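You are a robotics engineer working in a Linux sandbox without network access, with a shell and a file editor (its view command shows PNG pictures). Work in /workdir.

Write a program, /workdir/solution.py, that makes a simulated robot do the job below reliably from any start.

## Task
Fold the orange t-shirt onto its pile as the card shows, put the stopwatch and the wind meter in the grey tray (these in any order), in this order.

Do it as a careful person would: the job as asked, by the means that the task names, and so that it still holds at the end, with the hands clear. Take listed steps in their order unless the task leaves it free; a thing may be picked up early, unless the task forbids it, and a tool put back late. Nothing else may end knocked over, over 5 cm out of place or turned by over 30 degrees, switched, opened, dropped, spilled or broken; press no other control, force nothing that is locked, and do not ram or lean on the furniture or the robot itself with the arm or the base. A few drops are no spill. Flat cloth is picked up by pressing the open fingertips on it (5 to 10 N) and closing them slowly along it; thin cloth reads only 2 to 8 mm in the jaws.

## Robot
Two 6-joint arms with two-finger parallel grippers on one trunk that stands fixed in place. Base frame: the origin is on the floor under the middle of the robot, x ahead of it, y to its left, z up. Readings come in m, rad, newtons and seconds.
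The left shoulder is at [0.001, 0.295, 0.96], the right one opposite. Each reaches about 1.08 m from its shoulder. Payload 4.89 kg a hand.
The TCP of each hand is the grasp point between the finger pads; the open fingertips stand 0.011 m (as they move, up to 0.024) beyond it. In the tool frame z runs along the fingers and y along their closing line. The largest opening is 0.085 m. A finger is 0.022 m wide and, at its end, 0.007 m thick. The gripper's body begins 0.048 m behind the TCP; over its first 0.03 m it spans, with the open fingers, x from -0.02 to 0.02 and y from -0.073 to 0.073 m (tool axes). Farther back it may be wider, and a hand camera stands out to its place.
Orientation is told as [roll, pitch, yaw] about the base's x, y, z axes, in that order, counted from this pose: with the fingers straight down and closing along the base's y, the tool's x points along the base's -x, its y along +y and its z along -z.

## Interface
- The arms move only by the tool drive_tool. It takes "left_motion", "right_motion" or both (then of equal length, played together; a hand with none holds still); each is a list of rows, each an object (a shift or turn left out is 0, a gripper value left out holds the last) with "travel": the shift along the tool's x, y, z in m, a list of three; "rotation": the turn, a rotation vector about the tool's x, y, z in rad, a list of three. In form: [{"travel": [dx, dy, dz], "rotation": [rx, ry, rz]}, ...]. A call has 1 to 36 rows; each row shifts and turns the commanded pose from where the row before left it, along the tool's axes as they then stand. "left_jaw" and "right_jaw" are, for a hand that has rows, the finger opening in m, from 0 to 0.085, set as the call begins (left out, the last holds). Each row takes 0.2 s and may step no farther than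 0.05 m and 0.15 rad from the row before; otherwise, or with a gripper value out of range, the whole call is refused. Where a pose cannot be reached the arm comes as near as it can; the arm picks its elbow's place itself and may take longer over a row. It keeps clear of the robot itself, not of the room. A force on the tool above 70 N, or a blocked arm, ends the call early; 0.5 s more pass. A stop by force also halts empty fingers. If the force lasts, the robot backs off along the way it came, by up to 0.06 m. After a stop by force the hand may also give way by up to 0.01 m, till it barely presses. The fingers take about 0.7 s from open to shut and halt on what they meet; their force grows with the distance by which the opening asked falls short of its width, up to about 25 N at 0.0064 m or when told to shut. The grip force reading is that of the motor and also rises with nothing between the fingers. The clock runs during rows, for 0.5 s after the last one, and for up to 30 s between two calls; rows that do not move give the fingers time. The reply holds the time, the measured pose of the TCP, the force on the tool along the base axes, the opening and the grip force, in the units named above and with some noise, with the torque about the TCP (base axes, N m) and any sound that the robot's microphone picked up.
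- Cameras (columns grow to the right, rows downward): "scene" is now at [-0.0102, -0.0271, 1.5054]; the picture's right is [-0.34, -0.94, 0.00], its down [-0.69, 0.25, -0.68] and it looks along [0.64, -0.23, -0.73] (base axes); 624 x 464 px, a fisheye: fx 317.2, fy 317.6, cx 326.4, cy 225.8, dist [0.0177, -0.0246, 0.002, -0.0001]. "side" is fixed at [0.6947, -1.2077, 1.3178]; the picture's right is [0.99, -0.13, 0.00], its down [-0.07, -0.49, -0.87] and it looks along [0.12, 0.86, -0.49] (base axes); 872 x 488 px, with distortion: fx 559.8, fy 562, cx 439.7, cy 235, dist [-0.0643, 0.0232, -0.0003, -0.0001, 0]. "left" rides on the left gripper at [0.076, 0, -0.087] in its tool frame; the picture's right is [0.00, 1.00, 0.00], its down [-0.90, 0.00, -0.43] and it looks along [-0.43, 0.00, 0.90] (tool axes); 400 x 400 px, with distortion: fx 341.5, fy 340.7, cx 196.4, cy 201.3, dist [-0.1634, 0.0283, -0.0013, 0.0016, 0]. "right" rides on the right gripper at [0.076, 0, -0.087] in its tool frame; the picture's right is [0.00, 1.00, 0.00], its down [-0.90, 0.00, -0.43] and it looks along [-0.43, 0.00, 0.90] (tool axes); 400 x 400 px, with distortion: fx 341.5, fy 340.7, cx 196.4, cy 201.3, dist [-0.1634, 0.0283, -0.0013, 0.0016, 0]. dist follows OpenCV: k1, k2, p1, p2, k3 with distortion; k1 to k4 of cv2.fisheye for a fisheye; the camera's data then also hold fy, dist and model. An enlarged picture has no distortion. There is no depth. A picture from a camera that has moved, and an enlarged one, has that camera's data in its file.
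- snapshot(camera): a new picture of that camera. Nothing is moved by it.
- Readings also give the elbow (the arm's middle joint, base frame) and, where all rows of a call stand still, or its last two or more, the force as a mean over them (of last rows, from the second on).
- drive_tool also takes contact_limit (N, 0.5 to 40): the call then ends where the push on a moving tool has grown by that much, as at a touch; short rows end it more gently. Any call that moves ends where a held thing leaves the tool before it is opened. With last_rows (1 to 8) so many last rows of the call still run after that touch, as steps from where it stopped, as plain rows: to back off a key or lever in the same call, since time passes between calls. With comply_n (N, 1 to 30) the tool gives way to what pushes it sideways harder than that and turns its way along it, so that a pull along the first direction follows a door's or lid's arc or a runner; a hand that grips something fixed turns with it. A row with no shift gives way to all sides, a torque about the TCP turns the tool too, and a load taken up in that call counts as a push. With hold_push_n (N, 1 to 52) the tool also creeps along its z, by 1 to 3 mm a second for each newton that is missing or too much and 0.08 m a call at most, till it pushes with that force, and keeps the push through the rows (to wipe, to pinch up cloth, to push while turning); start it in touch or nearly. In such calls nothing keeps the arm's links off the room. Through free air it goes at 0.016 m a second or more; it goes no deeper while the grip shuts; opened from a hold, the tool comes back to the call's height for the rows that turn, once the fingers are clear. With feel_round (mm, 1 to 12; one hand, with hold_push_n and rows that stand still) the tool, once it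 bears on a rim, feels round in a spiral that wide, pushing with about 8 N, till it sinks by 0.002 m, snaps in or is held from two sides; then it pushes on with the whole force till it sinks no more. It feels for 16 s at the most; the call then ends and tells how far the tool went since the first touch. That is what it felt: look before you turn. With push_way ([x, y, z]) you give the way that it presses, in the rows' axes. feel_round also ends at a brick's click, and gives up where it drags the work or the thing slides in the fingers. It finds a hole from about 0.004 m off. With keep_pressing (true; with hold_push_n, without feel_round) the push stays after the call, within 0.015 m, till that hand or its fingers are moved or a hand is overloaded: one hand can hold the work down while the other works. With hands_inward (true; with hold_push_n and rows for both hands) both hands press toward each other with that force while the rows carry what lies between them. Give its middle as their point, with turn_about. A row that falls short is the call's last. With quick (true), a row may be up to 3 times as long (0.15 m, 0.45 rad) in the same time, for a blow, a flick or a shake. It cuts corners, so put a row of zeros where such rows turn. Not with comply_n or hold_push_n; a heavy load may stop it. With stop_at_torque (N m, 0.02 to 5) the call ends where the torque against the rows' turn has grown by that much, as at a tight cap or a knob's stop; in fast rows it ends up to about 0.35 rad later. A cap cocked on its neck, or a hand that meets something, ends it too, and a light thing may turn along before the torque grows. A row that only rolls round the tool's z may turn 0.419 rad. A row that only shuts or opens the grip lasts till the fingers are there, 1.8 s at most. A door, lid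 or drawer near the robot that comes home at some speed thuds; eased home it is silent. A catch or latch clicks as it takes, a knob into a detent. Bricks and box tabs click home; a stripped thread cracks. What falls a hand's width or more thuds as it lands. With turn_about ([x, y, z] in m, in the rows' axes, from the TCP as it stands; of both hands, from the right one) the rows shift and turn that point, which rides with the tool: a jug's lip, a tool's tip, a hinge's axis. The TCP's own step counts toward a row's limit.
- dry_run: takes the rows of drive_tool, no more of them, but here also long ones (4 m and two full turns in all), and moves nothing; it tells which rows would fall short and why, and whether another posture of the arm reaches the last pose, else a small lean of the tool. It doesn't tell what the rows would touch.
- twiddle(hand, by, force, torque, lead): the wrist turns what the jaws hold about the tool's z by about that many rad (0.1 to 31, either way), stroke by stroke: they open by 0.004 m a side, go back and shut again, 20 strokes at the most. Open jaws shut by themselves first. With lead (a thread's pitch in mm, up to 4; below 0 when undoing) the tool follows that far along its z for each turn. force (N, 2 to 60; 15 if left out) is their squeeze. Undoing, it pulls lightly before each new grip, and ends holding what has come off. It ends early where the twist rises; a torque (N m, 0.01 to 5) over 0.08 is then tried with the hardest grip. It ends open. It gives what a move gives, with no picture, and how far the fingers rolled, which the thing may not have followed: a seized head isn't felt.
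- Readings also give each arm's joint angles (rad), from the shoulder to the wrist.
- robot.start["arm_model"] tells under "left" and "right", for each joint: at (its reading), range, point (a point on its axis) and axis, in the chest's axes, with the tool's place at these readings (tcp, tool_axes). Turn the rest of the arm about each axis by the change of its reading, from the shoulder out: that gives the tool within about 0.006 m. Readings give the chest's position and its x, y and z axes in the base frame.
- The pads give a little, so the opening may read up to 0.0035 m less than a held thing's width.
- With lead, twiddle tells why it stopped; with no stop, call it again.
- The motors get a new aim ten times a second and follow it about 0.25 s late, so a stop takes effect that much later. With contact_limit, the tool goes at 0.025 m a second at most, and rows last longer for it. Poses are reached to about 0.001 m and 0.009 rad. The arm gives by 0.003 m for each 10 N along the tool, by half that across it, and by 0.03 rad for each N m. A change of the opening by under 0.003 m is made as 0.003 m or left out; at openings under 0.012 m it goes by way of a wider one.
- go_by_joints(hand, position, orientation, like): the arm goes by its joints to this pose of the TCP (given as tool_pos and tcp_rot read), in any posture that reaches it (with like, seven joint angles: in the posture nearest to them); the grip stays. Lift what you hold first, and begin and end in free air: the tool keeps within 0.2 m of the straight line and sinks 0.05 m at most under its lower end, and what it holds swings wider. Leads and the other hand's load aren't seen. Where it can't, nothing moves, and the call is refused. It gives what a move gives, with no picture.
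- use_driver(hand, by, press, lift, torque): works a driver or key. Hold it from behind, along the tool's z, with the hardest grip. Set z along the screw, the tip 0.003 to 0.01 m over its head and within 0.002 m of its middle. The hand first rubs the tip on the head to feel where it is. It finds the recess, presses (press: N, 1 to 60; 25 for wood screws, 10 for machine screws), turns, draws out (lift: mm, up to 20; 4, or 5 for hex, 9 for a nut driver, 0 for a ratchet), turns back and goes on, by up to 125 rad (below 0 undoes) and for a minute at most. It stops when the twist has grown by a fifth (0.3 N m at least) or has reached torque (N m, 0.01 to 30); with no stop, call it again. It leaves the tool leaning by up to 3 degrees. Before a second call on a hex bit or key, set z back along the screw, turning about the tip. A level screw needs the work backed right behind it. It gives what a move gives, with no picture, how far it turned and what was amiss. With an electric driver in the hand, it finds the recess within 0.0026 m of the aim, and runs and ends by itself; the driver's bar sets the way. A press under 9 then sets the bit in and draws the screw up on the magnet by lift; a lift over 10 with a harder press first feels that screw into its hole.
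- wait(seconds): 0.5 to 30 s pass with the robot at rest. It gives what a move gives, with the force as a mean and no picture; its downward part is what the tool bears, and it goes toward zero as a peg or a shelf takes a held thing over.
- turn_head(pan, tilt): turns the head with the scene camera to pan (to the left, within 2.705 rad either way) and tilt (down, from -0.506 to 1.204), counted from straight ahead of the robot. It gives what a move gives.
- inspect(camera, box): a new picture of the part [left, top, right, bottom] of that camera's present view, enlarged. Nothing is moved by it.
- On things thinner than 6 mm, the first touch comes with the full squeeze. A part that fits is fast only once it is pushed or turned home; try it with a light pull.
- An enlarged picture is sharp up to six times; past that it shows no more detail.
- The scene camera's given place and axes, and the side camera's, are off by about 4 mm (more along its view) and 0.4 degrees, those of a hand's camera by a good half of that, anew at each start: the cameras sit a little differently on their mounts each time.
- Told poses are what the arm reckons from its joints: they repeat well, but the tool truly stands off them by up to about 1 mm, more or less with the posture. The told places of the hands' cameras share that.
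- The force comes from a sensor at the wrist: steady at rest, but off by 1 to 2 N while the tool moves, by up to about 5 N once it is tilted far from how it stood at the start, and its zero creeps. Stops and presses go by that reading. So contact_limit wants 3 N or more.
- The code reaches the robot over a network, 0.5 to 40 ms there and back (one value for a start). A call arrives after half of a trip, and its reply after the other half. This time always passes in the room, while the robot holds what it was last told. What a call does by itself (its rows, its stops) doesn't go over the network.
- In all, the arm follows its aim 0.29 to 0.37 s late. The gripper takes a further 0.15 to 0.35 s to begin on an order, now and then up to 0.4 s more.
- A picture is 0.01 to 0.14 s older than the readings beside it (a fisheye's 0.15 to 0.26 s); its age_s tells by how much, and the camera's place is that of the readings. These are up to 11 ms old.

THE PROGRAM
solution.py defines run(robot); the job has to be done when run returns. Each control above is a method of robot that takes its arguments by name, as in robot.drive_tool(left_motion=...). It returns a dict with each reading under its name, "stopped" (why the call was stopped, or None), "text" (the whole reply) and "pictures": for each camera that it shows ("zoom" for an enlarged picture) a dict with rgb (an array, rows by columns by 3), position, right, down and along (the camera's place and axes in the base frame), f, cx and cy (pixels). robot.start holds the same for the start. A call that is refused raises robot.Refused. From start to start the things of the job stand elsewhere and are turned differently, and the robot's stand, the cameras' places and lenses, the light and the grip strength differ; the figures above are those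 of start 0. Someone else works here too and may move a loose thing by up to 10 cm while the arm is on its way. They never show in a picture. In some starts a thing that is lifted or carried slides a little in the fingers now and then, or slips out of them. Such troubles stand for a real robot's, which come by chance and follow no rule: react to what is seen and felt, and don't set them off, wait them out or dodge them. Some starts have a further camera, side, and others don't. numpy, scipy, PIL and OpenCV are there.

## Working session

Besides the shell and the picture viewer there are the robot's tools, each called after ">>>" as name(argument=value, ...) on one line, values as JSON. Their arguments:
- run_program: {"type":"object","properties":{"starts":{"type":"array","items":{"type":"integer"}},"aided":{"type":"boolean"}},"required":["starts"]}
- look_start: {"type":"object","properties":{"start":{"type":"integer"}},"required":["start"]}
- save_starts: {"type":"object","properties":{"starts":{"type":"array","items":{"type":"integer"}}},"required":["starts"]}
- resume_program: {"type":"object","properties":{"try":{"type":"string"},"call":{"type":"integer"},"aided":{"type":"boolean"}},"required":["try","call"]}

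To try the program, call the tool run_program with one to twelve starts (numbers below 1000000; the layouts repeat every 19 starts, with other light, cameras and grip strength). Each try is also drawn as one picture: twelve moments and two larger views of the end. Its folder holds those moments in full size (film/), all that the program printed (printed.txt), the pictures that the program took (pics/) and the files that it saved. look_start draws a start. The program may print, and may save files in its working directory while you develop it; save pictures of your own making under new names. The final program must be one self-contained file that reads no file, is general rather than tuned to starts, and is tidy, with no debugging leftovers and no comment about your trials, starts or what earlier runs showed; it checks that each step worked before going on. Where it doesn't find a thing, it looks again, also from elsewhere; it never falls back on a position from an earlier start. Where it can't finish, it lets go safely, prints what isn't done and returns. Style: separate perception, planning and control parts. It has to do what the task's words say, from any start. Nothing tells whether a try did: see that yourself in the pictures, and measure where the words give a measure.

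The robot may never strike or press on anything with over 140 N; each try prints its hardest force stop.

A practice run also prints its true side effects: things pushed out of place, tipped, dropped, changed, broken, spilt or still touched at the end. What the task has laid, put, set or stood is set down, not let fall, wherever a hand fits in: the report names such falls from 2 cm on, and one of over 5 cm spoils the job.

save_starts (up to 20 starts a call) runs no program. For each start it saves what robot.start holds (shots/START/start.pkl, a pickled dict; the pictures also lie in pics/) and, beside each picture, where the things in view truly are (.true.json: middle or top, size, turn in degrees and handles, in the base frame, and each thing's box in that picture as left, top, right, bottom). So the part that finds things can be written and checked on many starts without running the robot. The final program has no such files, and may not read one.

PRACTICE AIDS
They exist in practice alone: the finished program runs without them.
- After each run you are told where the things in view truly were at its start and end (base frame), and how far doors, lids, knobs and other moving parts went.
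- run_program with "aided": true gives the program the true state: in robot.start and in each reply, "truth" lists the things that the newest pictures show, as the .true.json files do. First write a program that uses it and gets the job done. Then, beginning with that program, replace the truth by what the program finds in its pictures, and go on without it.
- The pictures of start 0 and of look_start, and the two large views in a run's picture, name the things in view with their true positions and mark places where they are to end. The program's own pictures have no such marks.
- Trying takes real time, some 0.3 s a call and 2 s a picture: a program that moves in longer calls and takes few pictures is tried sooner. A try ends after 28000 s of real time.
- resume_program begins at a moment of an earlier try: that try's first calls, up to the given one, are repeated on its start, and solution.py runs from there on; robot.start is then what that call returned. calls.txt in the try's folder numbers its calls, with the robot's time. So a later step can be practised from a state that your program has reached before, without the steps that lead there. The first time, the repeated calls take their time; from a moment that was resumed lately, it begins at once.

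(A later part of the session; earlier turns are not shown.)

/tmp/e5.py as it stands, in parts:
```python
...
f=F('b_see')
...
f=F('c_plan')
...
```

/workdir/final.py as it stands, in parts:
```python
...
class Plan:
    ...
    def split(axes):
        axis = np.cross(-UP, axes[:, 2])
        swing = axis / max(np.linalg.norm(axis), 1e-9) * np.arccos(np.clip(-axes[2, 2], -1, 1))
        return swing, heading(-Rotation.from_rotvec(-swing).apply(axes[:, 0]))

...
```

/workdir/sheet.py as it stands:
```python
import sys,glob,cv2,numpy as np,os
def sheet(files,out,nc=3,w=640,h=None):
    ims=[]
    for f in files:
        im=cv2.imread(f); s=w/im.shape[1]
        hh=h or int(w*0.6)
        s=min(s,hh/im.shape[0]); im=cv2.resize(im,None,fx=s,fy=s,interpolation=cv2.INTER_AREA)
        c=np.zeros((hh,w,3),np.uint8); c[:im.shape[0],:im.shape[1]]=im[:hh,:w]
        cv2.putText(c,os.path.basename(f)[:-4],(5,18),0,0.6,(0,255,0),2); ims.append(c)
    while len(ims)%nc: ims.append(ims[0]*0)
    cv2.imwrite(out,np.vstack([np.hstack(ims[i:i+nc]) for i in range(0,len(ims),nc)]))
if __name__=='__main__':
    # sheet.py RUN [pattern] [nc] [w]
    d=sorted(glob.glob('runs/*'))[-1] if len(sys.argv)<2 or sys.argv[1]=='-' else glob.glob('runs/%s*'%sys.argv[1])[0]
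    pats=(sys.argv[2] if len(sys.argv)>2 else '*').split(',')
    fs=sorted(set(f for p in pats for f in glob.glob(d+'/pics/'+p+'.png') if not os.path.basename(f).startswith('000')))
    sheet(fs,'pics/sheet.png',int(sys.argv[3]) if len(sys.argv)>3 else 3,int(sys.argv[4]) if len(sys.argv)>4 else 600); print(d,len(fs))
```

View /tmp/s.png

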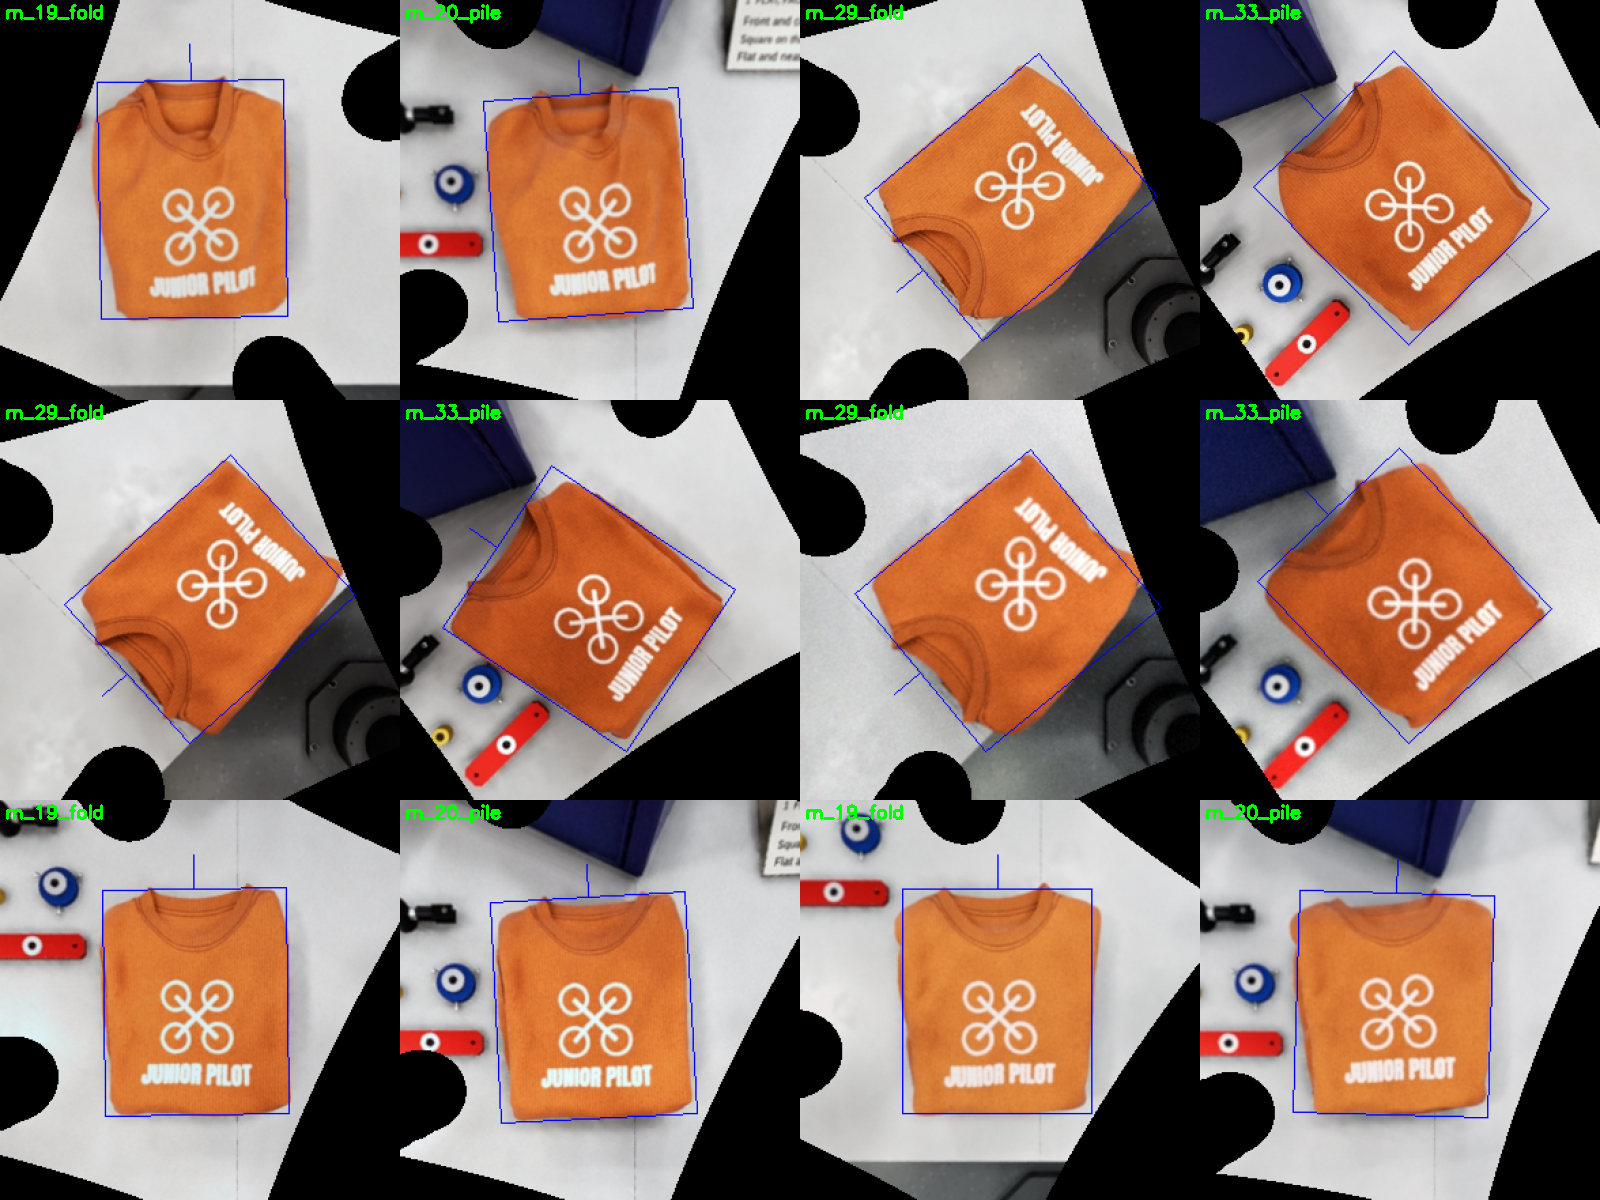

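```bash
cd /workdir && python3 - <<'E'
from sheet import sheet
R='runs/036_start'
sheet([R+'29/m_14_t-shirt.png',R+'29/m_15_fold.png',R+'119/m_19_fold.png',R+'44/m_15_fold.png',R+'163/m_25_fold.png',R+'117/m_15_fold.png'],'/tmp/s.png',3,530,530)
E
grep -n -E "pinch|lay_cloth|plan_halving|plan_sides|pat" runs/036_start29/log.txt | cut -c1-220
```

```text
34:plan plan_sides_in cost 1.46 slack -0.001 {'left': -1, 'right': 1} left cpu 3.7
35:plan plan_halving cost 0.34 slack -0.000 {'right': 1, 'left': -1} right cpu 5.1
56:plan plan_sides_in cost 1.62 slack -0.001 {'left': -1, 'right': 1} left cpu 0.3
57:travel<pinch t=154.6 r=338 |l [0.445, 0.081, 0.903] F[0.0, 0.4, -0.4] op 0.0365 g 0 |r [0.277, -0.781, 1.17] F[-0.2, 0.3, 0.5] op 0.0851 g 0 
58:travel<pinch t=157.9 r=342 |l [0.626, -0.374, 0.778] F[0.5, 0.2, 0.0] op 0.0365 g 0 |r [0.214, -0.812, 1.16] F[-0.2, 0.7, 0.4] op 0.0851 g 0 
59:pinch<pinch_both t=158.7 r=346 |l [0.627, -0.376, 0.77] F[0.0, 0.0, -0.6] op 0.0365 g 0 
60:set_jaws<pinch t=161.0 r=363 |l [0.629, -0.378, 0.769] F[-0.6, 0.0, 6.1] op 0.0019 g 43 
61:pinch_both<fold_sides t=162.6 r=378 |l [0.637, -0.368, 0.77] F[0.9, 0.4, 0.2] op 0.0019 g 42 
62:travel<pinch t=169.9 r=440 |r [1.056, -0.376, 0.782] F[-0.6, -0.4, -0.4] op 0.0358 g 0 
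63:pinch<pinch_both t=170.7 r=449 |r [1.058, -0.376, 0.769] F[-0.6, -0.4, -0.1] op 0.0358 g 0 
64:set_jaws<pinch t=173.2 r=474 |r [1.059, -0.377, 0.768] F[-1.8, -0.3, 5.7] op 0.0029 g 43 
65:lay_cloth<fold_sides t=177.0 r=520 |l [0.634, -0.261, 1.152] F[1.3, -0.3, -0.8] op 0.0019 g 43 |r [1.053, -0.269, 1.145] F[-1.9, -0.9, -0.5] op 0.0029 g 43 
66:lay_cloth<fold_sides t=180.2 r=555 |l [0.638, -0.046, 0.963] F[1.2, 0.1, 0.0] op 0.0019 g 43 |r [1.05, -0.054, 0.953] F[-0.9, -0.2, -0.9] op 0.0029 g 43 
67:lay_cloth<fold_sides t=183.5 r=602 |l [0.639, -0.262, 0.779] F[1.2, -0.3, 0.5] op 0.0019 g 43 |r [1.058, -0.274, 0.773] F[-0.3, -1.0, -0.1] op 0.0026 g 42 
68:set_jaws<lay_cloth t=184.7 r=615 |l [0.639, -0.262, 0.779] F[0.2, 0.9, 0.4] op 0.0179 g 0 |r [1.059, -0.274, 0.773] F[0.2, -1.8, 0.0] op 0.0176 g 0 
69:lay_cloth<fold_sides t=186.8 r=628 |l [0.64, -0.297, 0.876] F[0.4, -0.3, 0.0] op 0.0179 g 0 |r [1.06, -0.31, 0.87] F[0.1, -1.5, -0.3] op 0.0176 g 0 
86:plan plan_halving cost 0.34 slack -0.000 {'right': 1, 'left': -1} right cpu 0.2
87:travel<pinch t=233.8 r=717 |l [0.844, -0.12, 0.781] F[0.4, 0.9, -0.1] op 0.0605 g 0 |r [0.846, -0.226, 0.782] F[0.1, -1.1, 0.2] op 0.0602 g 0 
88:pinch<pinch_both t=234.7 r=725 |l [0.845, -0.122, 0.768] F[-0.4, 0.3, 2.4] op 0.0605 g 0 |r [0.844, -0.225, 0.767] F[0.6, -0.6, 0.3] op 0.0602 g 0 
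89:set_jaws<pinch t=240.5 r=812 |l [0.845, -0.121, 0.773] F[-0.4, -0.1, 6.3] op 0.0080 g 41 |r [0.845, -0.224, 0.768] F[0.1, -0.6, 6.3] op 0.0048 g 12 
90:lay_cloth<fold_onto_pile t=241.7 r=829 |r [0.841, -0.226, 0.811] F[-0.4, -0.3, -0.1] op 0.0038 g 11 |l [0.842, -0.118, 0.81] F[1.0, -0.4, -0.5] op 0.0077 g 42 
91:lay_cloth<fold_onto_pile t=247.0 r=892 |r [0.95, 0.071, 1.082] F[-0.8, -1.4, 0.0] op 0.0038 g 9 |l [0.952, 0.182, 1.086] F[0.1, -0.4, -0.6] op 0.0077 g 41 
92:lay_cloth<fold_onto_pile t=251.4 r=966 |r [0.698, 0.069, 0.809] F[-0.2, -1.2, -0.7] op 0.0035 g 8 |l [0.696, 0.17, 0.81] F[1.1, 0.2, 0.5] op 0.0070 g 40 
93:set_jaws<lay_cloth t=252.9 r=984 |l [0.696, 0.17, 0.809] F[-0.3, 0.3, 0.0] op 0.0243 g 0 |r [0.698, 0.069, 0.809] F[-0.6, -1.6, -0.1] op 0.0237 g 0 
94:lay_cloth<fold_onto_pile t=254.7 r=995 |r [0.646, 0.067, 0.898] F[-0.5, -0.6, -0.2] op 0.0237 g 0 |l [0.644, 0.17, 0.899] F[-0.6, 0.2, -0.3] op 0.0240 g 0 
96:travel<pat t=263.4 r=1004 |l [0.852, 0.166, 0.859] F[0.2, 0.6, 0.3] op 0.0602 g 0 |r [0.208, -0.809, 1.161] F[0.2, 0.2, 0.1] op 0.0851 g 0 
97:pat<fold_onto_pile t=264.4 r=1009 |l [0.853, 0.166, 0.835] F[0.3, 0.2, 1.3] op 0.0602 g 0 
98:feel<pat t=266.5 r=1040 |l [0.853, 0.166, 0.814] F[0.0, 0.7, 3.6] op 0.0605 g 0 [('stopped', "stopped in row 8 (left hand): the force on the tool changed by as much as was asked; the commanded pose now lies on the row
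99:feel<pat t=267.7 r=1060 |l [0.853, 0.167, 0.814] F[0.1, 0.0, 4.8] op 0.0605 g 1 [('stopped', "stopped in row 3 (left hand): the force on the tool changed by as much as was asked; the commanded pose now lies on the row
100:pat<fold_onto_pile t=269.0 r=1076 |l [0.851, 0.167, 0.858] F[-0.2, -0.2, -0.4] op 0.0602 g 0 
101:pat<fold_onto_pile t=270.4 r=1082 |l [0.855, 0.083, 0.835] F[0.5, 0.2, 0.3] op 0.0602 g 0 
102:feel<pat t=272.4 r=1103 |l [0.855, 0.083, 0.811] F[-0.3, -0.1, 3.4] op 0.0605 g 0 [('stopped', "stopped in row 7 (left hand): the force on the tool changed by as much as was asked; the commanded pose now lies on the 
103:feel<pat t=273.8 r=1123 |l [0.855, 0.083, 0.81] F[-0.1, -0.5, 3.5] op 0.0605 g 0 [('stopped', "stopped in row 3 (left hand): the force on the tool changed by as much as was asked; the commanded pose now lies on the r
104:pat<fold_onto_pile t=275.0 r=1140 |l [0.854, 0.083, 0.857] F[0.4, 0.1, 0.3] op 0.0602 g 0 
```

View /tmp/s.png

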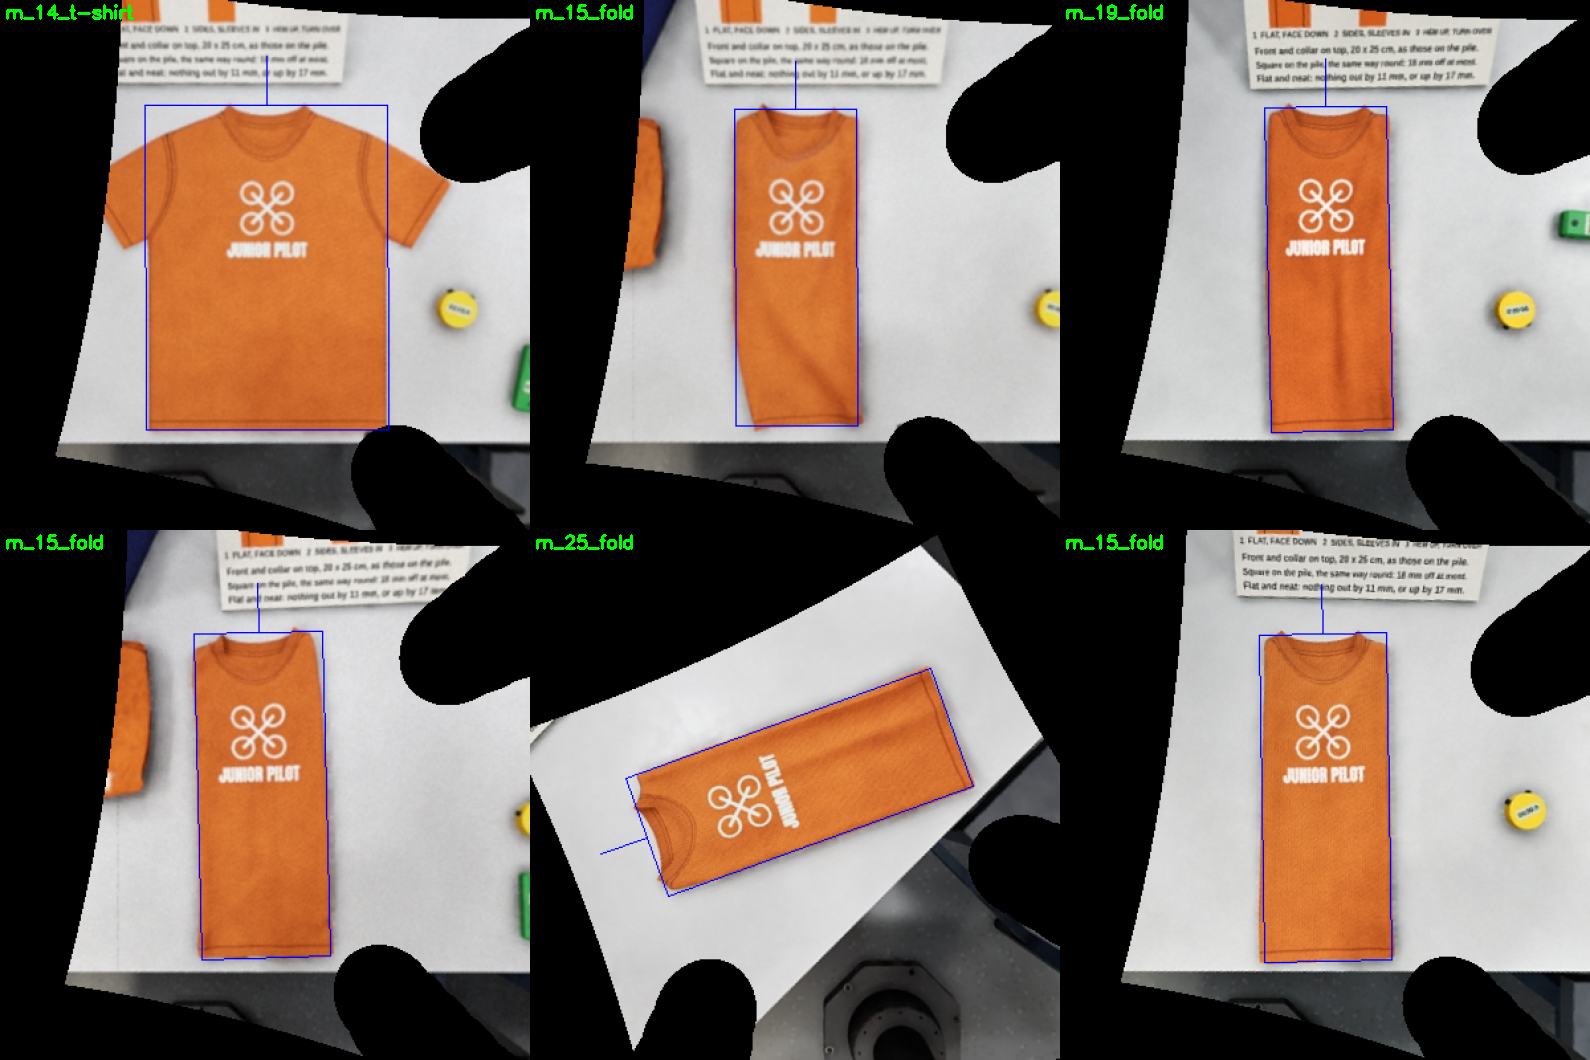

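```bash
cd /workdir/runs && grep -H -E "^set_jaws<pinch" 03[3-6]*/log.txt | sed -E 's/F\[[^]]*\]//g; s/\[[0-9., -]*\]//g' | awk '{print $1,$2,$4,$5,$6,$7,$8,$9,$10,$11,$12,$13,$14}' | awk '{ if ($0 ~ /g [0-2]?[0-9]( |$)/) print }' | head -40; grep -c "^set_jaws<pinch" 03[3-6]*/log.txt | awk -F: '{s+=$2} END {print s}'; grep -n "hold_push" 036_start29/calls.txt | head
```

```text
034_start100/log.txt:set_jaws<pinch t=135.2 |l op 0.0041 g 9      
034_start100/log.txt:set_jaws<pinch t=148.0 |r op 0.0030 g 27      
034_start100/log.txt:set_jaws<pinch t=213.0 |l op 0.0063 g 22 |r op 0.0078 g 27 
034_start101/log.txt:set_jaws<pinch t=133.1 |l op 0.0053 g 4      
034_start101/log.txt:set_jaws<pinch t=153.2 |r op 0.0053 g 3      
034_start101/log.txt:set_jaws<pinch t=216.1 |l op 0.0077 g 21 |r op 0.0077 g 19 
034_start102/log.txt:set_jaws<pinch t=127.5 |l op 0.0039 g 9      
034_start102/log.txt:set_jaws<pinch t=142.9 |r op 0.0036 g 13      
034_start102/log.txt:set_jaws<pinch t=210.8 |l op 0.0081 g 16 |r op 0.0081 g 17 
034_start103/log.txt:set_jaws<pinch t=271.3 |l op 0.0044 g 4 |r op 0.0048 g 4 
034_start103/log.txt:set_jaws<pinch t=338.0 |l op 0.0084 g 21 |r op 0.0096 g 21 
034_start104/log.txt:set_jaws<pinch t=211.7 |l op 0.0071 g 17 |r op 0.0068 g 25 
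034_start105/log.txt:set_jaws<pinch t=135.0 |l op 0.0046 g 7      
034_start105/log.txt:set_jaws<pinch t=150.8 |r op 0.0065 g 3      
034_start105/log.txt:set_jaws<pinch t=218.0 |l op 0.0080 g 14 |r op 0.0087 g 6 
034_start106/log.txt:set_jaws<pinch t=227.8 |l op 0.0032 g 31 |r op 0.0048 g 9 
034_start106/log.txt:set_jaws<pinch t=297.7 |l op 0.0080 g 17 |r op 0.0064 g 14 
034_start107/log.txt:set_jaws<pinch t=141.1 |r op 0.0040 g 13      
034_start107/log.txt:set_jaws<pinch t=201.1 |l op 0.0083 g 36 |r op 0.0073 g 22 
034_start108/log.txt:set_jaws<pinch t=223.8 |l op 0.0048 g 4 |r op 0.0053 g 6 
034_start108/log.txt:set_jaws<pinch t=292.4 |l op 0.0076 g 26 |r op 0.0080 g 18 
034_start109/log.txt:set_jaws<pinch t=133.0 |l op 0.0043 g 5      
034_start109/log.txt:set_jaws<pinch t=210.1 |l op 0.0084 g 28 |r op 0.0077 g 26 
034_start110/log.txt:set_jaws<pinch t=131.2 |l op 0.0064 g 3      
034_start110/log.txt:set_jaws<pinch t=143.8 |r op 0.0033 g 27      
034_start110/log.txt:set_jaws<pinch t=208.4 |l op 0.0068 g 23 |r op 0.0077 g 25 
034_start111/log.txt:set_jaws<pinch t=146.2 |r op 0.0031 g 13      
034_start111/log.txt:set_jaws<pinch t=214.5 |l op 0.0068 g 14 |r op 0.0068 g 27 
035_start112/log.txt:set_jaws<pinch t=134.0 |l op 0.0054 g 4      
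035_start112/log.txt:set_jaws<pinch t=153.8 |r op 0.0041 g 14      
035_start112/log.txt:set_jaws<pinch t=219.8 |l op 0.0075 g 24 |r op 0.0082 g 20 
035_start113/log.txt:set_jaws<pinch t=135.1 |l op 0.0043 g 4      
035_start113/log.txt:set_jaws<pinch t=150.4 |r op 0.0036 g 7      
035_start113/log.txt:set_jaws<pinch t=215.5 |l op 0.0072 g 19 |r op 0.0076 g 18 
035_start114/log.txt:set_jaws<pinch t=134.2 |l op 0.0037 g 11      
035_start114/log.txt:set_jaws<pinch t=147.3 |r op 0.0027 g 29      
035_start114/log.txt:set_jaws<pinch t=212.7 |l op 0.0071 g 26 |r op 0.0082 g 16 
035_start115/log.txt:set_jaws<pinch t=134.6 |l op 0.0036 g 29      
035_start115/log.txt:set_jaws<pinch t=149.9 |r op 0.0032 g 12      
035_start115/log.txt:set_jaws<pinch t=216.4 |l op 0.0080 g 19 |r op 0.0072 g 27 
85
```

```bash
cd /workdir/runs && for d in 03[3-6]*; do echo -n "$d: "; grep -E "^lay_cloth" $d/log.txt | grep -oE "op 0.00[0-9]+ g [0-9]+" | awk '{printf "%s/%s ", substr($2,5), $4}'; echo; done; sed -n '85,100p' 036_start29/calls.txt | cut -c1-250
```

```text
033_start51: 
034_start100: 37/10 30/27 37/9 30/26 37/10 30/27 70/26 63/21 70/25 63/20 67/25 59/20 
034_start101: 47/2 47/3 47/3 47/2 31/24 47/2 71/18 71/20 71/18 71/20 71/18 68/20 
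034_start102: 31/7 36/13 31/6 36/13 31/6 36/13 76/15 76/15 76/14 76/15 73/14 73/15 
034_start103: 40/2 40/3 40/2 40/3 40/2 40/3 72/18 92/20 72/18 84/19 68/17 80/17 
034_start104: 32/38 27/35 32/38 27/34 32/38 27/34 65/23 68/17 65/22 68/17 60/22 68/16 
034_start105: 42/6 34/22 42/6 34/22 42/6 34/22 80/5 76/13 80/5 76/13 80/5 72/12 
034_start106: 39/7 32/31 37/6 32/31 37/6 32/31 71/15 64/13 71/14 60/12 71/14 53/31 
034_start107: 36/38 40/13 36/38 40/13 36/37 36/13 69/21 79/36 63/21 79/35 63/20 73/31 
034_start108: 44/4 28/36 44/3 28/35 32/36 28/35 71/24 71/16 71/24 71/16 69/23 71/16 
034_start109: 43/5 29/30 43/4 29/29 43/4 29/29 72/24 79/27 67/24 79/26 67/24 67/23 
034_start110: 35/27 33/26 35/27 33/27 35/27 33/27 68/23 68/22 68/23 68/23 68/22 64/22 
034_start111: 31/44 31/12 31/43 31/13 31/43 31/12 68/26 65/12 65/25 65/12 60/24 65/12 
035_start112: 31/40 37/14 31/40 37/14 31/39 37/14 71/17 71/22 71/15 71/22 71/15 68/20 
035_start113: 40/4 36/7 40/2 36/6 40/3 32/6 76/18 65/18 72/17 65/17 72/16 65/17 
035_start114: 31/11 27/29 31/11 27/29 31/11 27/29 75/16 71/26 71/15 71/26 71/15 68/25 
035_start115: 32/30 32/13 32/30 32/12 32/30 32/12 72/27 72/17 68/26 72/17 64/25 72/16 
035_start116: 28/43 24/43 28/43 24/43 28/43 24/43 64/35 64/24 64/36 64/25 64/35 64/23 
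035_start117: 29/37 29/36 29/37 29/37 26/37 29/37 70/17 67/21 70/17 67/20 67/17 67/21 
035_start118: 39/7 33/16 39/8 33/15 39/8 33/16 69/23 63/19 69/23 63/18 63/22 60/17 
035_start122: 
035_start125: 36/4 36/13 36/5 36/12 36/4 33/12 76/13 69/15 76/13 63/13 73/13 63/13 
035_start127: 33/38 33/28 33/39 33/28 33/39 33/28 59/31 63/15 59/30 63/14 59/29 59/14 
035_start141: 33/39 36/6 26/39 36/6 26/38 36/6 63/24 63/29 63/23 63/29 63/23 63/28 
035_start46: 32/35 29/38 32/35 29/37 32/35 29/38 76/19 65/12 76/19 61/11 72/17 61/11 
036_start117: 29/34 32/15 29/34 32/14 29/34 32/14 64/11 64/13 64/11 64/13 64/10 64/13 
036_start119: 36/35 32/15 36/35 32/15 36/35 32/15 68/26 75/20 68/26 75/19 68/25 72/18 
036_start122: 33/39 33/17 26/39 33/17 26/39 33/17 83/35 79/31 79/34 73/28 76/32 69/26 
036_start125: 43/3 33/26 43/3 33/26 33/30 33/27 69/20 69/18 69/20 63/18 69/20 63/18 
036_start127: 
036_start144: 29/29 29/39 29/29 29/39 29/29 29/39 72/26 67/31 72/26 64/28 67/24 64/29 
036_start146: 
036_start160: 33/30 36/11 26/30 36/11 26/29 36/11 79/13 73/19 76/12 69/19 76/12 69/18 
036_start163: 30/42 33/44 30/42 33/44 30/41 30/43 70/20 67/20 67/20 63/20 67/20 63/20 
036_start165: 
036_start29: 19/43 29/43 19/43 29/43 19/43 26/42 38/11 77/42 38/9 77/41 35/8 70/40 
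036_start44: 32/32 29/32 32/32 29/32 32/32 29/32 77/16 83/29 72/14 83/29 67/13 80/27 
85 264.4 s drive_tool
86 266.5 s drive_tool
87 267.7 s drive_tool
88 269.0 s drive_tool
89 270.4 s drive_tool
90 272.4 s drive_tool
91 273.8 s drive_tool
92 275.0 s drive_tool
93 280.3 s drive_tool
94 280.3 s snapshot
95 286.0 s drive_tool
96 290.4 s drive_tool
97 297.7 s drive_tool
98 299.2 s drive_tool
99 302.5 s drive_tool
100 302.5 s snapshotgrep: 033_start51/log.txt: No such file or directory
```

```bash
cd /workdir/runs && for d in 02[5-9]* 03[0-6]*; do [ -f $d/log.txt ] && { echo -n "$d: "; grep -E "^set_jaws<pinch" $d/log.txt | grep -oE "op 0.0[0-9]+ g [0-9]+" | awk '{printf "%s/%s ", substr($2,4), $4}'; grep -E "^FOLD" $d/log.txt | head -1 | grep -oE "L .* out [0-9.]+" | tr '\n' ' '; echo; }; done | grep "/"
```

```text
027_start24: 041/7 043/5 067/15 072/14 L 0.482 W 0.189 out 0.019 
027_start28: 032/34 027/32 071/20 095/34 L 0.487 W 0.189 out 0.003 
027_start29: 016/43 355/0 358/1 029/43 035/15 067/22 067/19 L 0.481 W 0.188 out 0.006 
027_start31: 036/30 033/24 076/13 073/24 L 0.487 W 0.188 out 0.012 
027_start33: 048/8 033/8 077/16 079/23 L 0.486 W 0.190 out 0.004 
027_start34: 035/22 029/22 103/21 077/13 L 0.484 W 0.185 out 0.004 
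027_start37: 032/18 027/41 067/19 067/35 L 0.486 W 0.186 out 0.013 
027_start44: 051/7 040/32 077/23 072/18 L 0.487 W 0.189 out 0.003 
027_start46: 029/38 036/38 076/15 065/16 L 0.490 W 0.189 out 0.007 
027_start49: 031/30 031/29 068/35 077/29 L 0.492 W 0.197 out 0.003 
027_start51: 036/7 036/11 072/20 076/29 L 0.491 W 0.191 out 0.003 
027_start73: 033/44 033/10 069/36 075/27 L 0.489 W 0.188 out 0.004 
028_start27: 036/25 036/25 076/20 076/6 L 0.489 W 0.196 out 0.008 
028_start30: 031/35 031/40 073/14 068/33 L 0.488 W 0.196 out 0.002 
028_start32: 029/36 036/35 076/23 072/30 L 0.495 W 0.192 out 0.003 
028_start49: 031/36 031/40 068/33 077/19 L 0.491 W 0.193 out 0.003 
028_start51: 032/27 036/16 076/24 072/17 L 0.493 W 0.196 out 0.003 
034_start100: 041/9 030/27 063/22 078/27 L 0.488 W 0.194 out 0.009 
034_start101: 053/4 053/3 077/21 077/19 L 0.487 W 0.190 out 0.006 
034_start102: 039/9 036/13 081/16 081/17 L 0.483 W 0.191 out 0.007 
034_start103: 044/4 048/4 084/21 096/21 L 0.486 W 0.194 out 0.004 
034_start104: 032/39 027/35 071/17 068/25 L 0.487 W 0.189 out 0.003 
034_start105: 046/7 065/3 080/14 087/6 L 0.485 W 0.181 out 0.008 
034_start106: 032/31 048/9 080/17 064/14 L 0.493 W 0.193 out 0.006 
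034_start107: 036/38 040/13 083/36 073/22 L 0.488 W 0.184 out 0.005 
034_start108: 048/4 053/6 076/26 080/18 L 0.490 W 0.195 out 0.003 
034_start109: 043/5 029/30 084/28 077/26 L 0.486 W 0.192 out 0.004 
034_start110: 064/3 033/27 068/23 077/25 L 0.484 W 0.186 out 0.007 
034_start111: 031/43 031/13 068/14 068/27 L 0.488 W 0.192 out 0.008 
035_start112: 054/4 041/14 075/24 082/20 L 0.486 W 0.192 out 0.003 
035_start113: 043/4 036/7 072/19 076/18 L 0.485 W 0.190 out 0.004 
035_start114: 037/11 027/29 071/26 082/16 L 0.490 W 0.186 out 0.006 
035_start115: 036/29 032/12 080/19 072/27 L 0.490 W 0.186 out 0.007 
035_start116: 028/42 028/43 068/25 068/36 L 0.487 W 0.187 out 0.002 
035_start117: 029/37 032/36 067/22 080/20 L 0.493 W 0.188 out 0.008 
035_start118: 039/8 033/16 063/19 072/24 L 0.486 W 0.192 out 0.005 
035_start125: 036/12 040/5 083/16 073/16 L 0.494 W 0.193 out 0.005 
035_start127: 033/28 037/39 063/15 063/31 L 0.494 W 0.200 out 0.004 
035_start141: 040/7 043/4 069/25 063/29 L 0.491 W 0.190 out 0.004 
035_start46: 029/38 036/36 076/20 065/13 L 0.492 W 0.192 out 0.007 
036_start117: 029/34 032/14 067/15 067/12 L 0.494 W 0.192 out 0.008 
036_start119: 056/4 036/15 081/21 075/29 L 0.490 W 0.184 out 0.005 
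036_start122: 033/18 050/4 083/35 079/32 L 0.494 W 0.197 out 0.004 
036_start125: 033/26 053/6 069/21 076/20 L 0.493 W 0.197 out 0.005 
036_start144: 029/38 032/30 072/27 072/32 L 0.490 W 0.190 out 0.004 
036_start160: 036/11 033/30 079/14 076/21 L 0.490 W 0.196 out 0.003 
036_start163: 033/44 033/42 078/24 067/21 L 0.490 W 0.189 out 0.004 
036_start29: 019/43 029/43 080/41 048/12 L 0.478 W 0.185 out 0.006 
036_start44: 032/32 029/32 088/29 080/17 L 0.491 W 0.195 out 0.005 
```

```bash
cd /workdir/runs && for d in 02[7-9]* 03[0-6]*; do [ -f $d/log.txt ] && grep -q "^TRUE" $d/log.txt && { echo -n "$d: "; grep -E "^LAYOUT" $d/log.txt | cut -c8-40 | tr '\n' ' '; grep -E "^TRUE" $d/log.txt | sed -n '1p;$p' | sed -E 's/TRUE  top ([0-9.]+) (\[[^]]*\]).*(\[[^]]*\])\]$/\1 \2 neck \3 |/' | tr '\n' ' '; echo; }; done
```

```text
027_start24: [0.854, 0.035, 0] -1 left [0.789, 0.033 [-13.   5.] neck [112, 6, 2] | 0.033 [-3.  5.] neck [122, 5, -1] | 
027_start28: [0.854, 0.035, 0] -1 left [0.784, 0.040 [-10.   4.] neck [117, -6, 2] | 0.040 [3. 4.] neck [129, -5, -10] | 
027_start29: [0.854, 0.105, 0] -1 left [0.812, 0.038 [-17.   4.] neck [120, -2, 2] | 0.038 [-9.  4.] neck [127, -3, -5] | 
027_start31: [0.854, 0.035, 0] -1 left [0.786, 0.036 [-11.  -1.] neck [116, -9, 2] | 0.035 [-2. -2.] neck [125, -9, -4] | 
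027_start33: [0.854, 0.035, 0] -1 left [0.785, 0.033 [-13.   3.] neck [110, 1, 2] | 0.033 [-4.  3.] neck [123, 2, -1] | 
027_start34: [0.854, 0.035, 0] -1 left [0.785, 0.037 [-11.   0.] neck [124, -8, 0] | 0.037 [ 2. -0.] neck [132, -6, -15] | 
027_start37: [0.854, 0.105, 0] -1 left [0.812, 0.038 [-11.  -4.] neck [115, -16, 2] | 0.037 [-2. -5.] neck [126, -18, -4] | 
027_start44: [0.854, 0.14, 0] 1 left [0.845, 0 0.035 [-14.  -8.] neck [113, -10, 2] | 0.035 [-5. -8.] neck [124, -9, -1] | 
027_start46: [0.792, -0.208, 60] -1 right [0.7 0.037 [-16.  10.] neck [107, 15, 2] | 0.037 [ 2. 22.] neck [125, 23, -7] | 
027_start49: [0.763, -0.194, 67] -1 right [0.7 0.033 [-12.  -2.] neck [115, 14, 2] | 0.034 [4. 6.] neck [129, 20, -12] | 
027_start51: [0.762, -0.208, 60] -1 right [0.7 0.036 [-15.  -3.] neck [115, 0, 2] | 0.036 [-15.  -3.] neck [115, 0, 2] | 
027_start73: [0.854, 0.035, 0] -1 left [0.784, 0.038 [-18.   7.] neck [115, 10, 2] | 0.038 [-8.  7.] neck [125, 8, -3] | 
028_start27: [0.763, -0.194, 67] -1 right [0.6 0.037 [-20.  -5.] neck [110, 2, 2] | 0.037 [ -0. -11.] neck [129, -11, -7] | 
028_start30: [0.777, -0.208, 60] -1 right [0.7 0.038 [-21.   5.] neck [110, 12, 2] | 0.044 [1. 5.] neck [130, 2, -11] | 
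028_start32: [0.763, -0.194, 67] -1 right [0.7 0.037 [-24.  -1.] neck [103, 10, 2] | 0.038 [-9. -3.] neck [121, 0, 1] | 
028_start49: [0.792, -0.208, 60] -1 right [0.7 0.036 [-19.  -3.] neck [102, 7, 2] | 0.036 [ 4. -7.] neck [126, -6, -7] | 
028_start51: [0.732, -0.148, 75] -1 right [0.7 0.030 [-55.  -6.] neck [66, -1, 2] | 0.030 [-54. -12.] neck [67, -12, 2] | 
035_start112: [0.854, 0.14, 0] 1 left [0.842, 0 0.034 [-9. -8.] neck [116, -4, 2] | 0.034 [-2. -8.] neck [125, -6, -2] | 
035_start113: [0.854, 0.105, 0] -1 left [0.819, 0.037 [-15.   3.] neck [116, 3, 2] | 0.037 [-8.  2.] neck [124, 5, -2] | 
035_start114: [0.854, 0.035, 0] -1 left [0.788, 0.037 [-14.   2.] neck [115, 12, 2] | 0.037 [-2.  1.] neck [128, 10, -6] | 
035_start115: [0.854, 0.035, 0] -1 left [0.787, 0.032 [-12.   6.] neck [116, -6, 2] | 0.032 [1. 6.] neck [127, -9, -10] | 
035_start116: [0.854, 0.035, 0] -1 left [0.779, 0.036 [-13.  11.] neck [117, -1, 2] | 0.036 [-4. 12.] neck [127, 2, -7] | 
035_start117: [0.854, 0.035, 0] -1 left [0.784, 0.039 [-14.  -1.] neck [115, -9, 2] | 0.039 [-6. -1.] neck [126, -10, -4] | 
035_start118: [0.854, 0.105, 0] -1 left [0.81,  0.035 [-10.   5.] neck [121, 7, 2] | 0.035 [0. 5.] neck [129, 5, -9] | 
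035_start125: [0.788, -0.191, 52] -1 right [0.7 0.033 [-27.  22.] neck [105, 22, 2] | 0.032 [-12.  29.] neck [122, 18, 0] | 
035_start127: [0.701, -0.177, 83] -1 right [0.7 0.036 [-22.  -9.] neck [108, -24, 2] | 0.036 [ -6. -14.] neck [124, -37, 0] | 
035_start141: [0.763, -0.194, 67] -1 right [0.7 0.033 [-19.   1.] neck [107, 19, 2] | 0.039 [ 1. -6.] neck [127, 3, -9] | 
035_start46: [0.792, -0.208, 60] -1 right [0.7 0.035 [-20.   5.] neck [105, 3, 2] | 0.035 [ 3. 10.] neck [127, 2, -4] | 
036_start117: [0.854, 0.035, 0] -1 left [0.784, 0.034 [-9.  3.] neck [115, 4, 2] | 0.033 [4. 2.] neck [126, 2, -7] | 
036_start119: [0.854, 0.035, 0] -1 left [0.781, 0.041 [-18.   7.] neck [114, 6, 2] | 0.041 [-8.  8.] neck [124, 6, -1] | 
036_start122: [0.791, -0.208, 60] -1 right [0.7 0.037 [-23.   6.] neck [109, 13, 2] | 0.039 [0. 8.] neck [128, 6, -8] | 
036_start125: [0.788, -0.191, 52] -1 right [0.7 0.038 [-25.   7.] neck [106, 18, 2] | 0.041 [-3.  7.] neck [127, 8, -6] | 
036_start144: [0.792, -0.208, 60] -1 right [0.7 0.036 [-23.   7.] neck [106, 17, 2] | 0.038 [ 0. 16.] neck [128, 15, -7] | 
036_start160: [0.763, -0.194, 67] -1 right [0.6 0.034 [-18.   2.] neck [110, 8, 2] | 0.038 [ 2. -1.] neck [128, -4, -8] | 
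036_start163: [0.791, -0.208, 60] -1 right [0.6 0.042 [-24.   7.] neck [106, 11, 2] | 0.050 [-2. 11.] neck [128, 2, -7] | 
036_start29: [0.854, 0.105, 0] -1 left [0.811, 0.041 [-13.  14.] neck [134, 21, -5] | 0.041 [-3. 13.] neck [142, 19, -17] | 
036_start44: [0.854, 0.14, 0] 1 left [0.841, 0 0.038 [-14.   3.] neck [116, -4, 2] | 0.038 [-7.  3.] neck [124, -3, -1] | 
```

View /workdir/runs/036_start163/film.png

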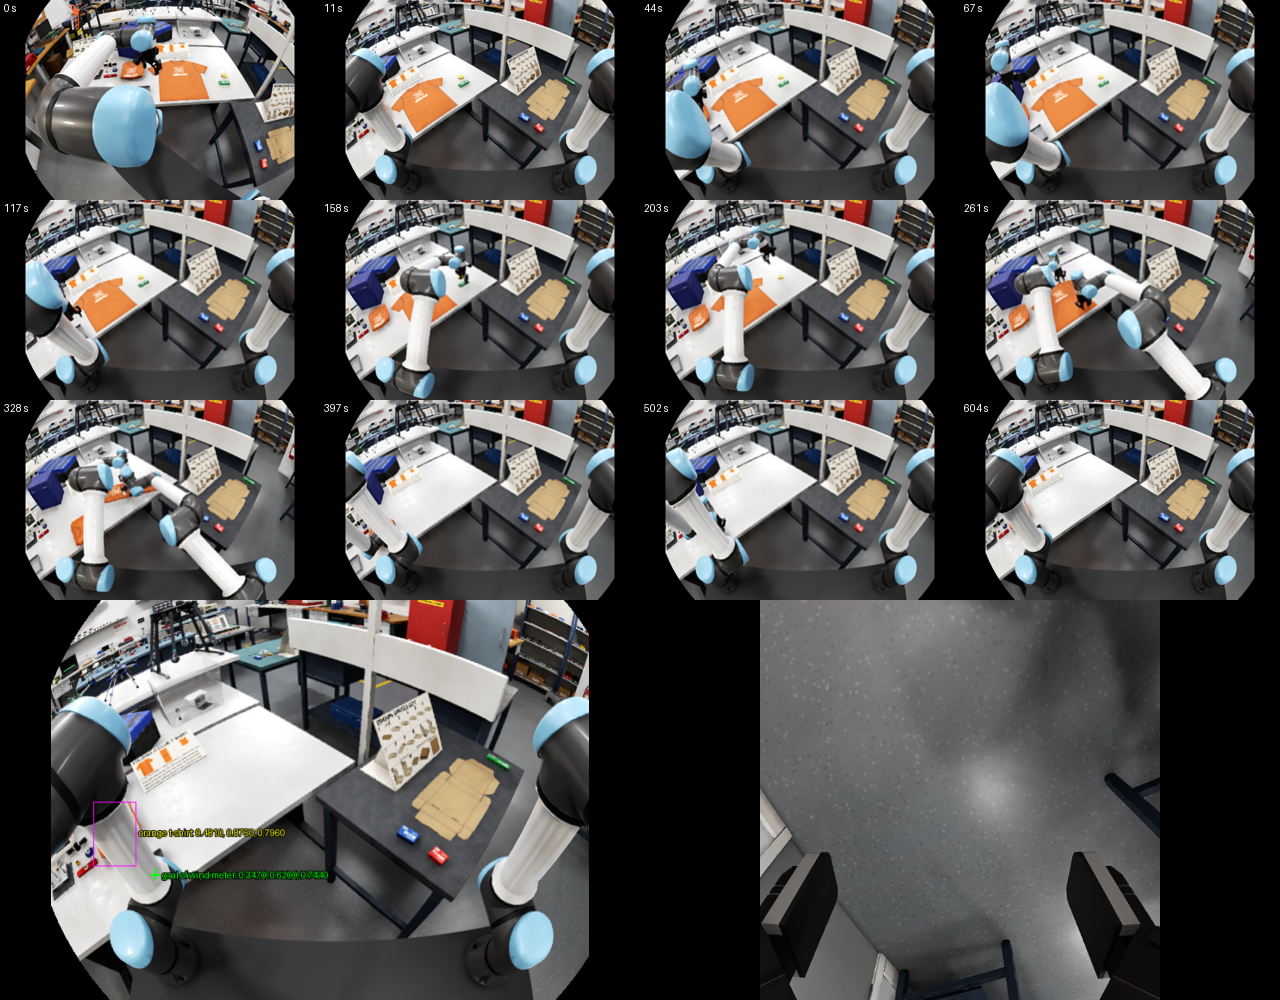

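```bash
cd /workdir && ls; ls exp old | head -60; ls runs/036_start163/pics | head -80
```

```text
__pycache__
dump.py
ed.py
exp
final.py
kin.py
lay.py
lib.py
lib2.py
lib3.py
mk.sh
mock.py
mock2.py
mock3.py
mock4.py
old
per.py
pics
rect.py
reg
reg.py
rep.sh
runs
search.py
sheet.py
shots
solution.py
src
start0
t.py
t2.py
tp.py
exp:
e1.py
e10.py
e11.py
e11a.py
e12.py
e13.py
e14.py
e15.py
e16.py
e17.py
e2.py
e3.py
e4.py
e5.py
e6.py
e7.py
e8.py
e9.py

old:
a_geom.py
b_see.py
c_plan.py
d_ctrl.py
old_b_see_F.py
old_c_plan_F.py
old_c_plan_U10.py
old_c_plan_U8.py
src_1853
000_left.json
000_left.png
000_right.json
000_right.png
000_scene.json
000_scene.png
000_side.json
000_side.png
005_scene.json
005_scene.png
007_scene.json
007_scene.png
009_scene.json
009_scene.png
012_left.json
012_left.png
014_left.json
014_left.png
017_left.json
017_left.png
020_left.json
020_left.png
022_left.json
022_left.png
025_left.json
025_left.png
033_left.json
033_left.png
036_left.json
036_left.png
040_right.json
040_right.png
043_right.json
043_right.png
046_left.json
046_left.png
062_left.json
062_left.png
065_left.json
065_left.png
067_left.json
067_left.png
086_left.json
086_left.png
088_left.json
088_left.png
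091_left.json
091_left.png
093_left.json
093_left.png
110_left.json
110_left.png
113_left.json
113_left.png
115_left.json
115_left.png
129_left.json
129_left.png
131_left.json
131_left.png
139_left.json
139_left.png
141_left.json
141_left.png
164_left.json
164_left.png
171_left.json
171_left.png
178_left.json
178_left.png
185_left.json
185_left.png
192_left.json
192_left.png
194_left.json
194_left.png
208_left.json
208_left.png
210_left.json
210_left.png
```

```bash
cd /workdir && ls runs/036_start163/pics/*.png | tail -32 | tr '\n' ' '; python3 - <<'E'
from sheet import sheet
import glob
fs=sorted(glob.glob('runs/036_start163/pics/*_left.png'))
fs=[f for f in fs if int(f.split('/')[-1][:3])>=164][:12]
sheet(fs,'/tmp/s.png',4,400,400)
E
```

```text
runs/036_start163/pics/065_left.png runs/036_start163/pics/067_left.png runs/036_start163/pics/086_left.png runs/036_start163/pics/088_left.png runs/036_start163/pics/091_left.png runs/036_start163/pics/093_left.png runs/036_start163/pics/110_left.png runs/036_start163/pics/113_left.png runs/036_start163/pics/115_left.png runs/036_start163/pics/129_left.png runs/036_start163/pics/131_left.png runs/036_start163/pics/139_left.png runs/036_start163/pics/141_left.png runs/036_start163/pics/164_left.png runs/036_start163/pics/171_left.png runs/036_start163/pics/178_left.png runs/036_start163/pics/185_left.png runs/036_start163/pics/192_left.png runs/036_start163/pics/194_left.png runs/036_start163/pics/208_left.png runs/036_start163/pics/210_left.png runs/036_start163/pics/212_left.png runs/036_start163/pics/214_left.png runs/036_start163/pics/222_left.png runs/036_start163/pics/229_left.png runs/036_start163/pics/231_left.png runs/036_start163/pics/234_left.png runs/036_start163/pics/236_left.png runs/036_start163/pics/242_left.png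 runs/036_start163/pics/249_left.png runs/036_start163/pics/252_left.png runs/036_start163/pics/254_left.png 
```

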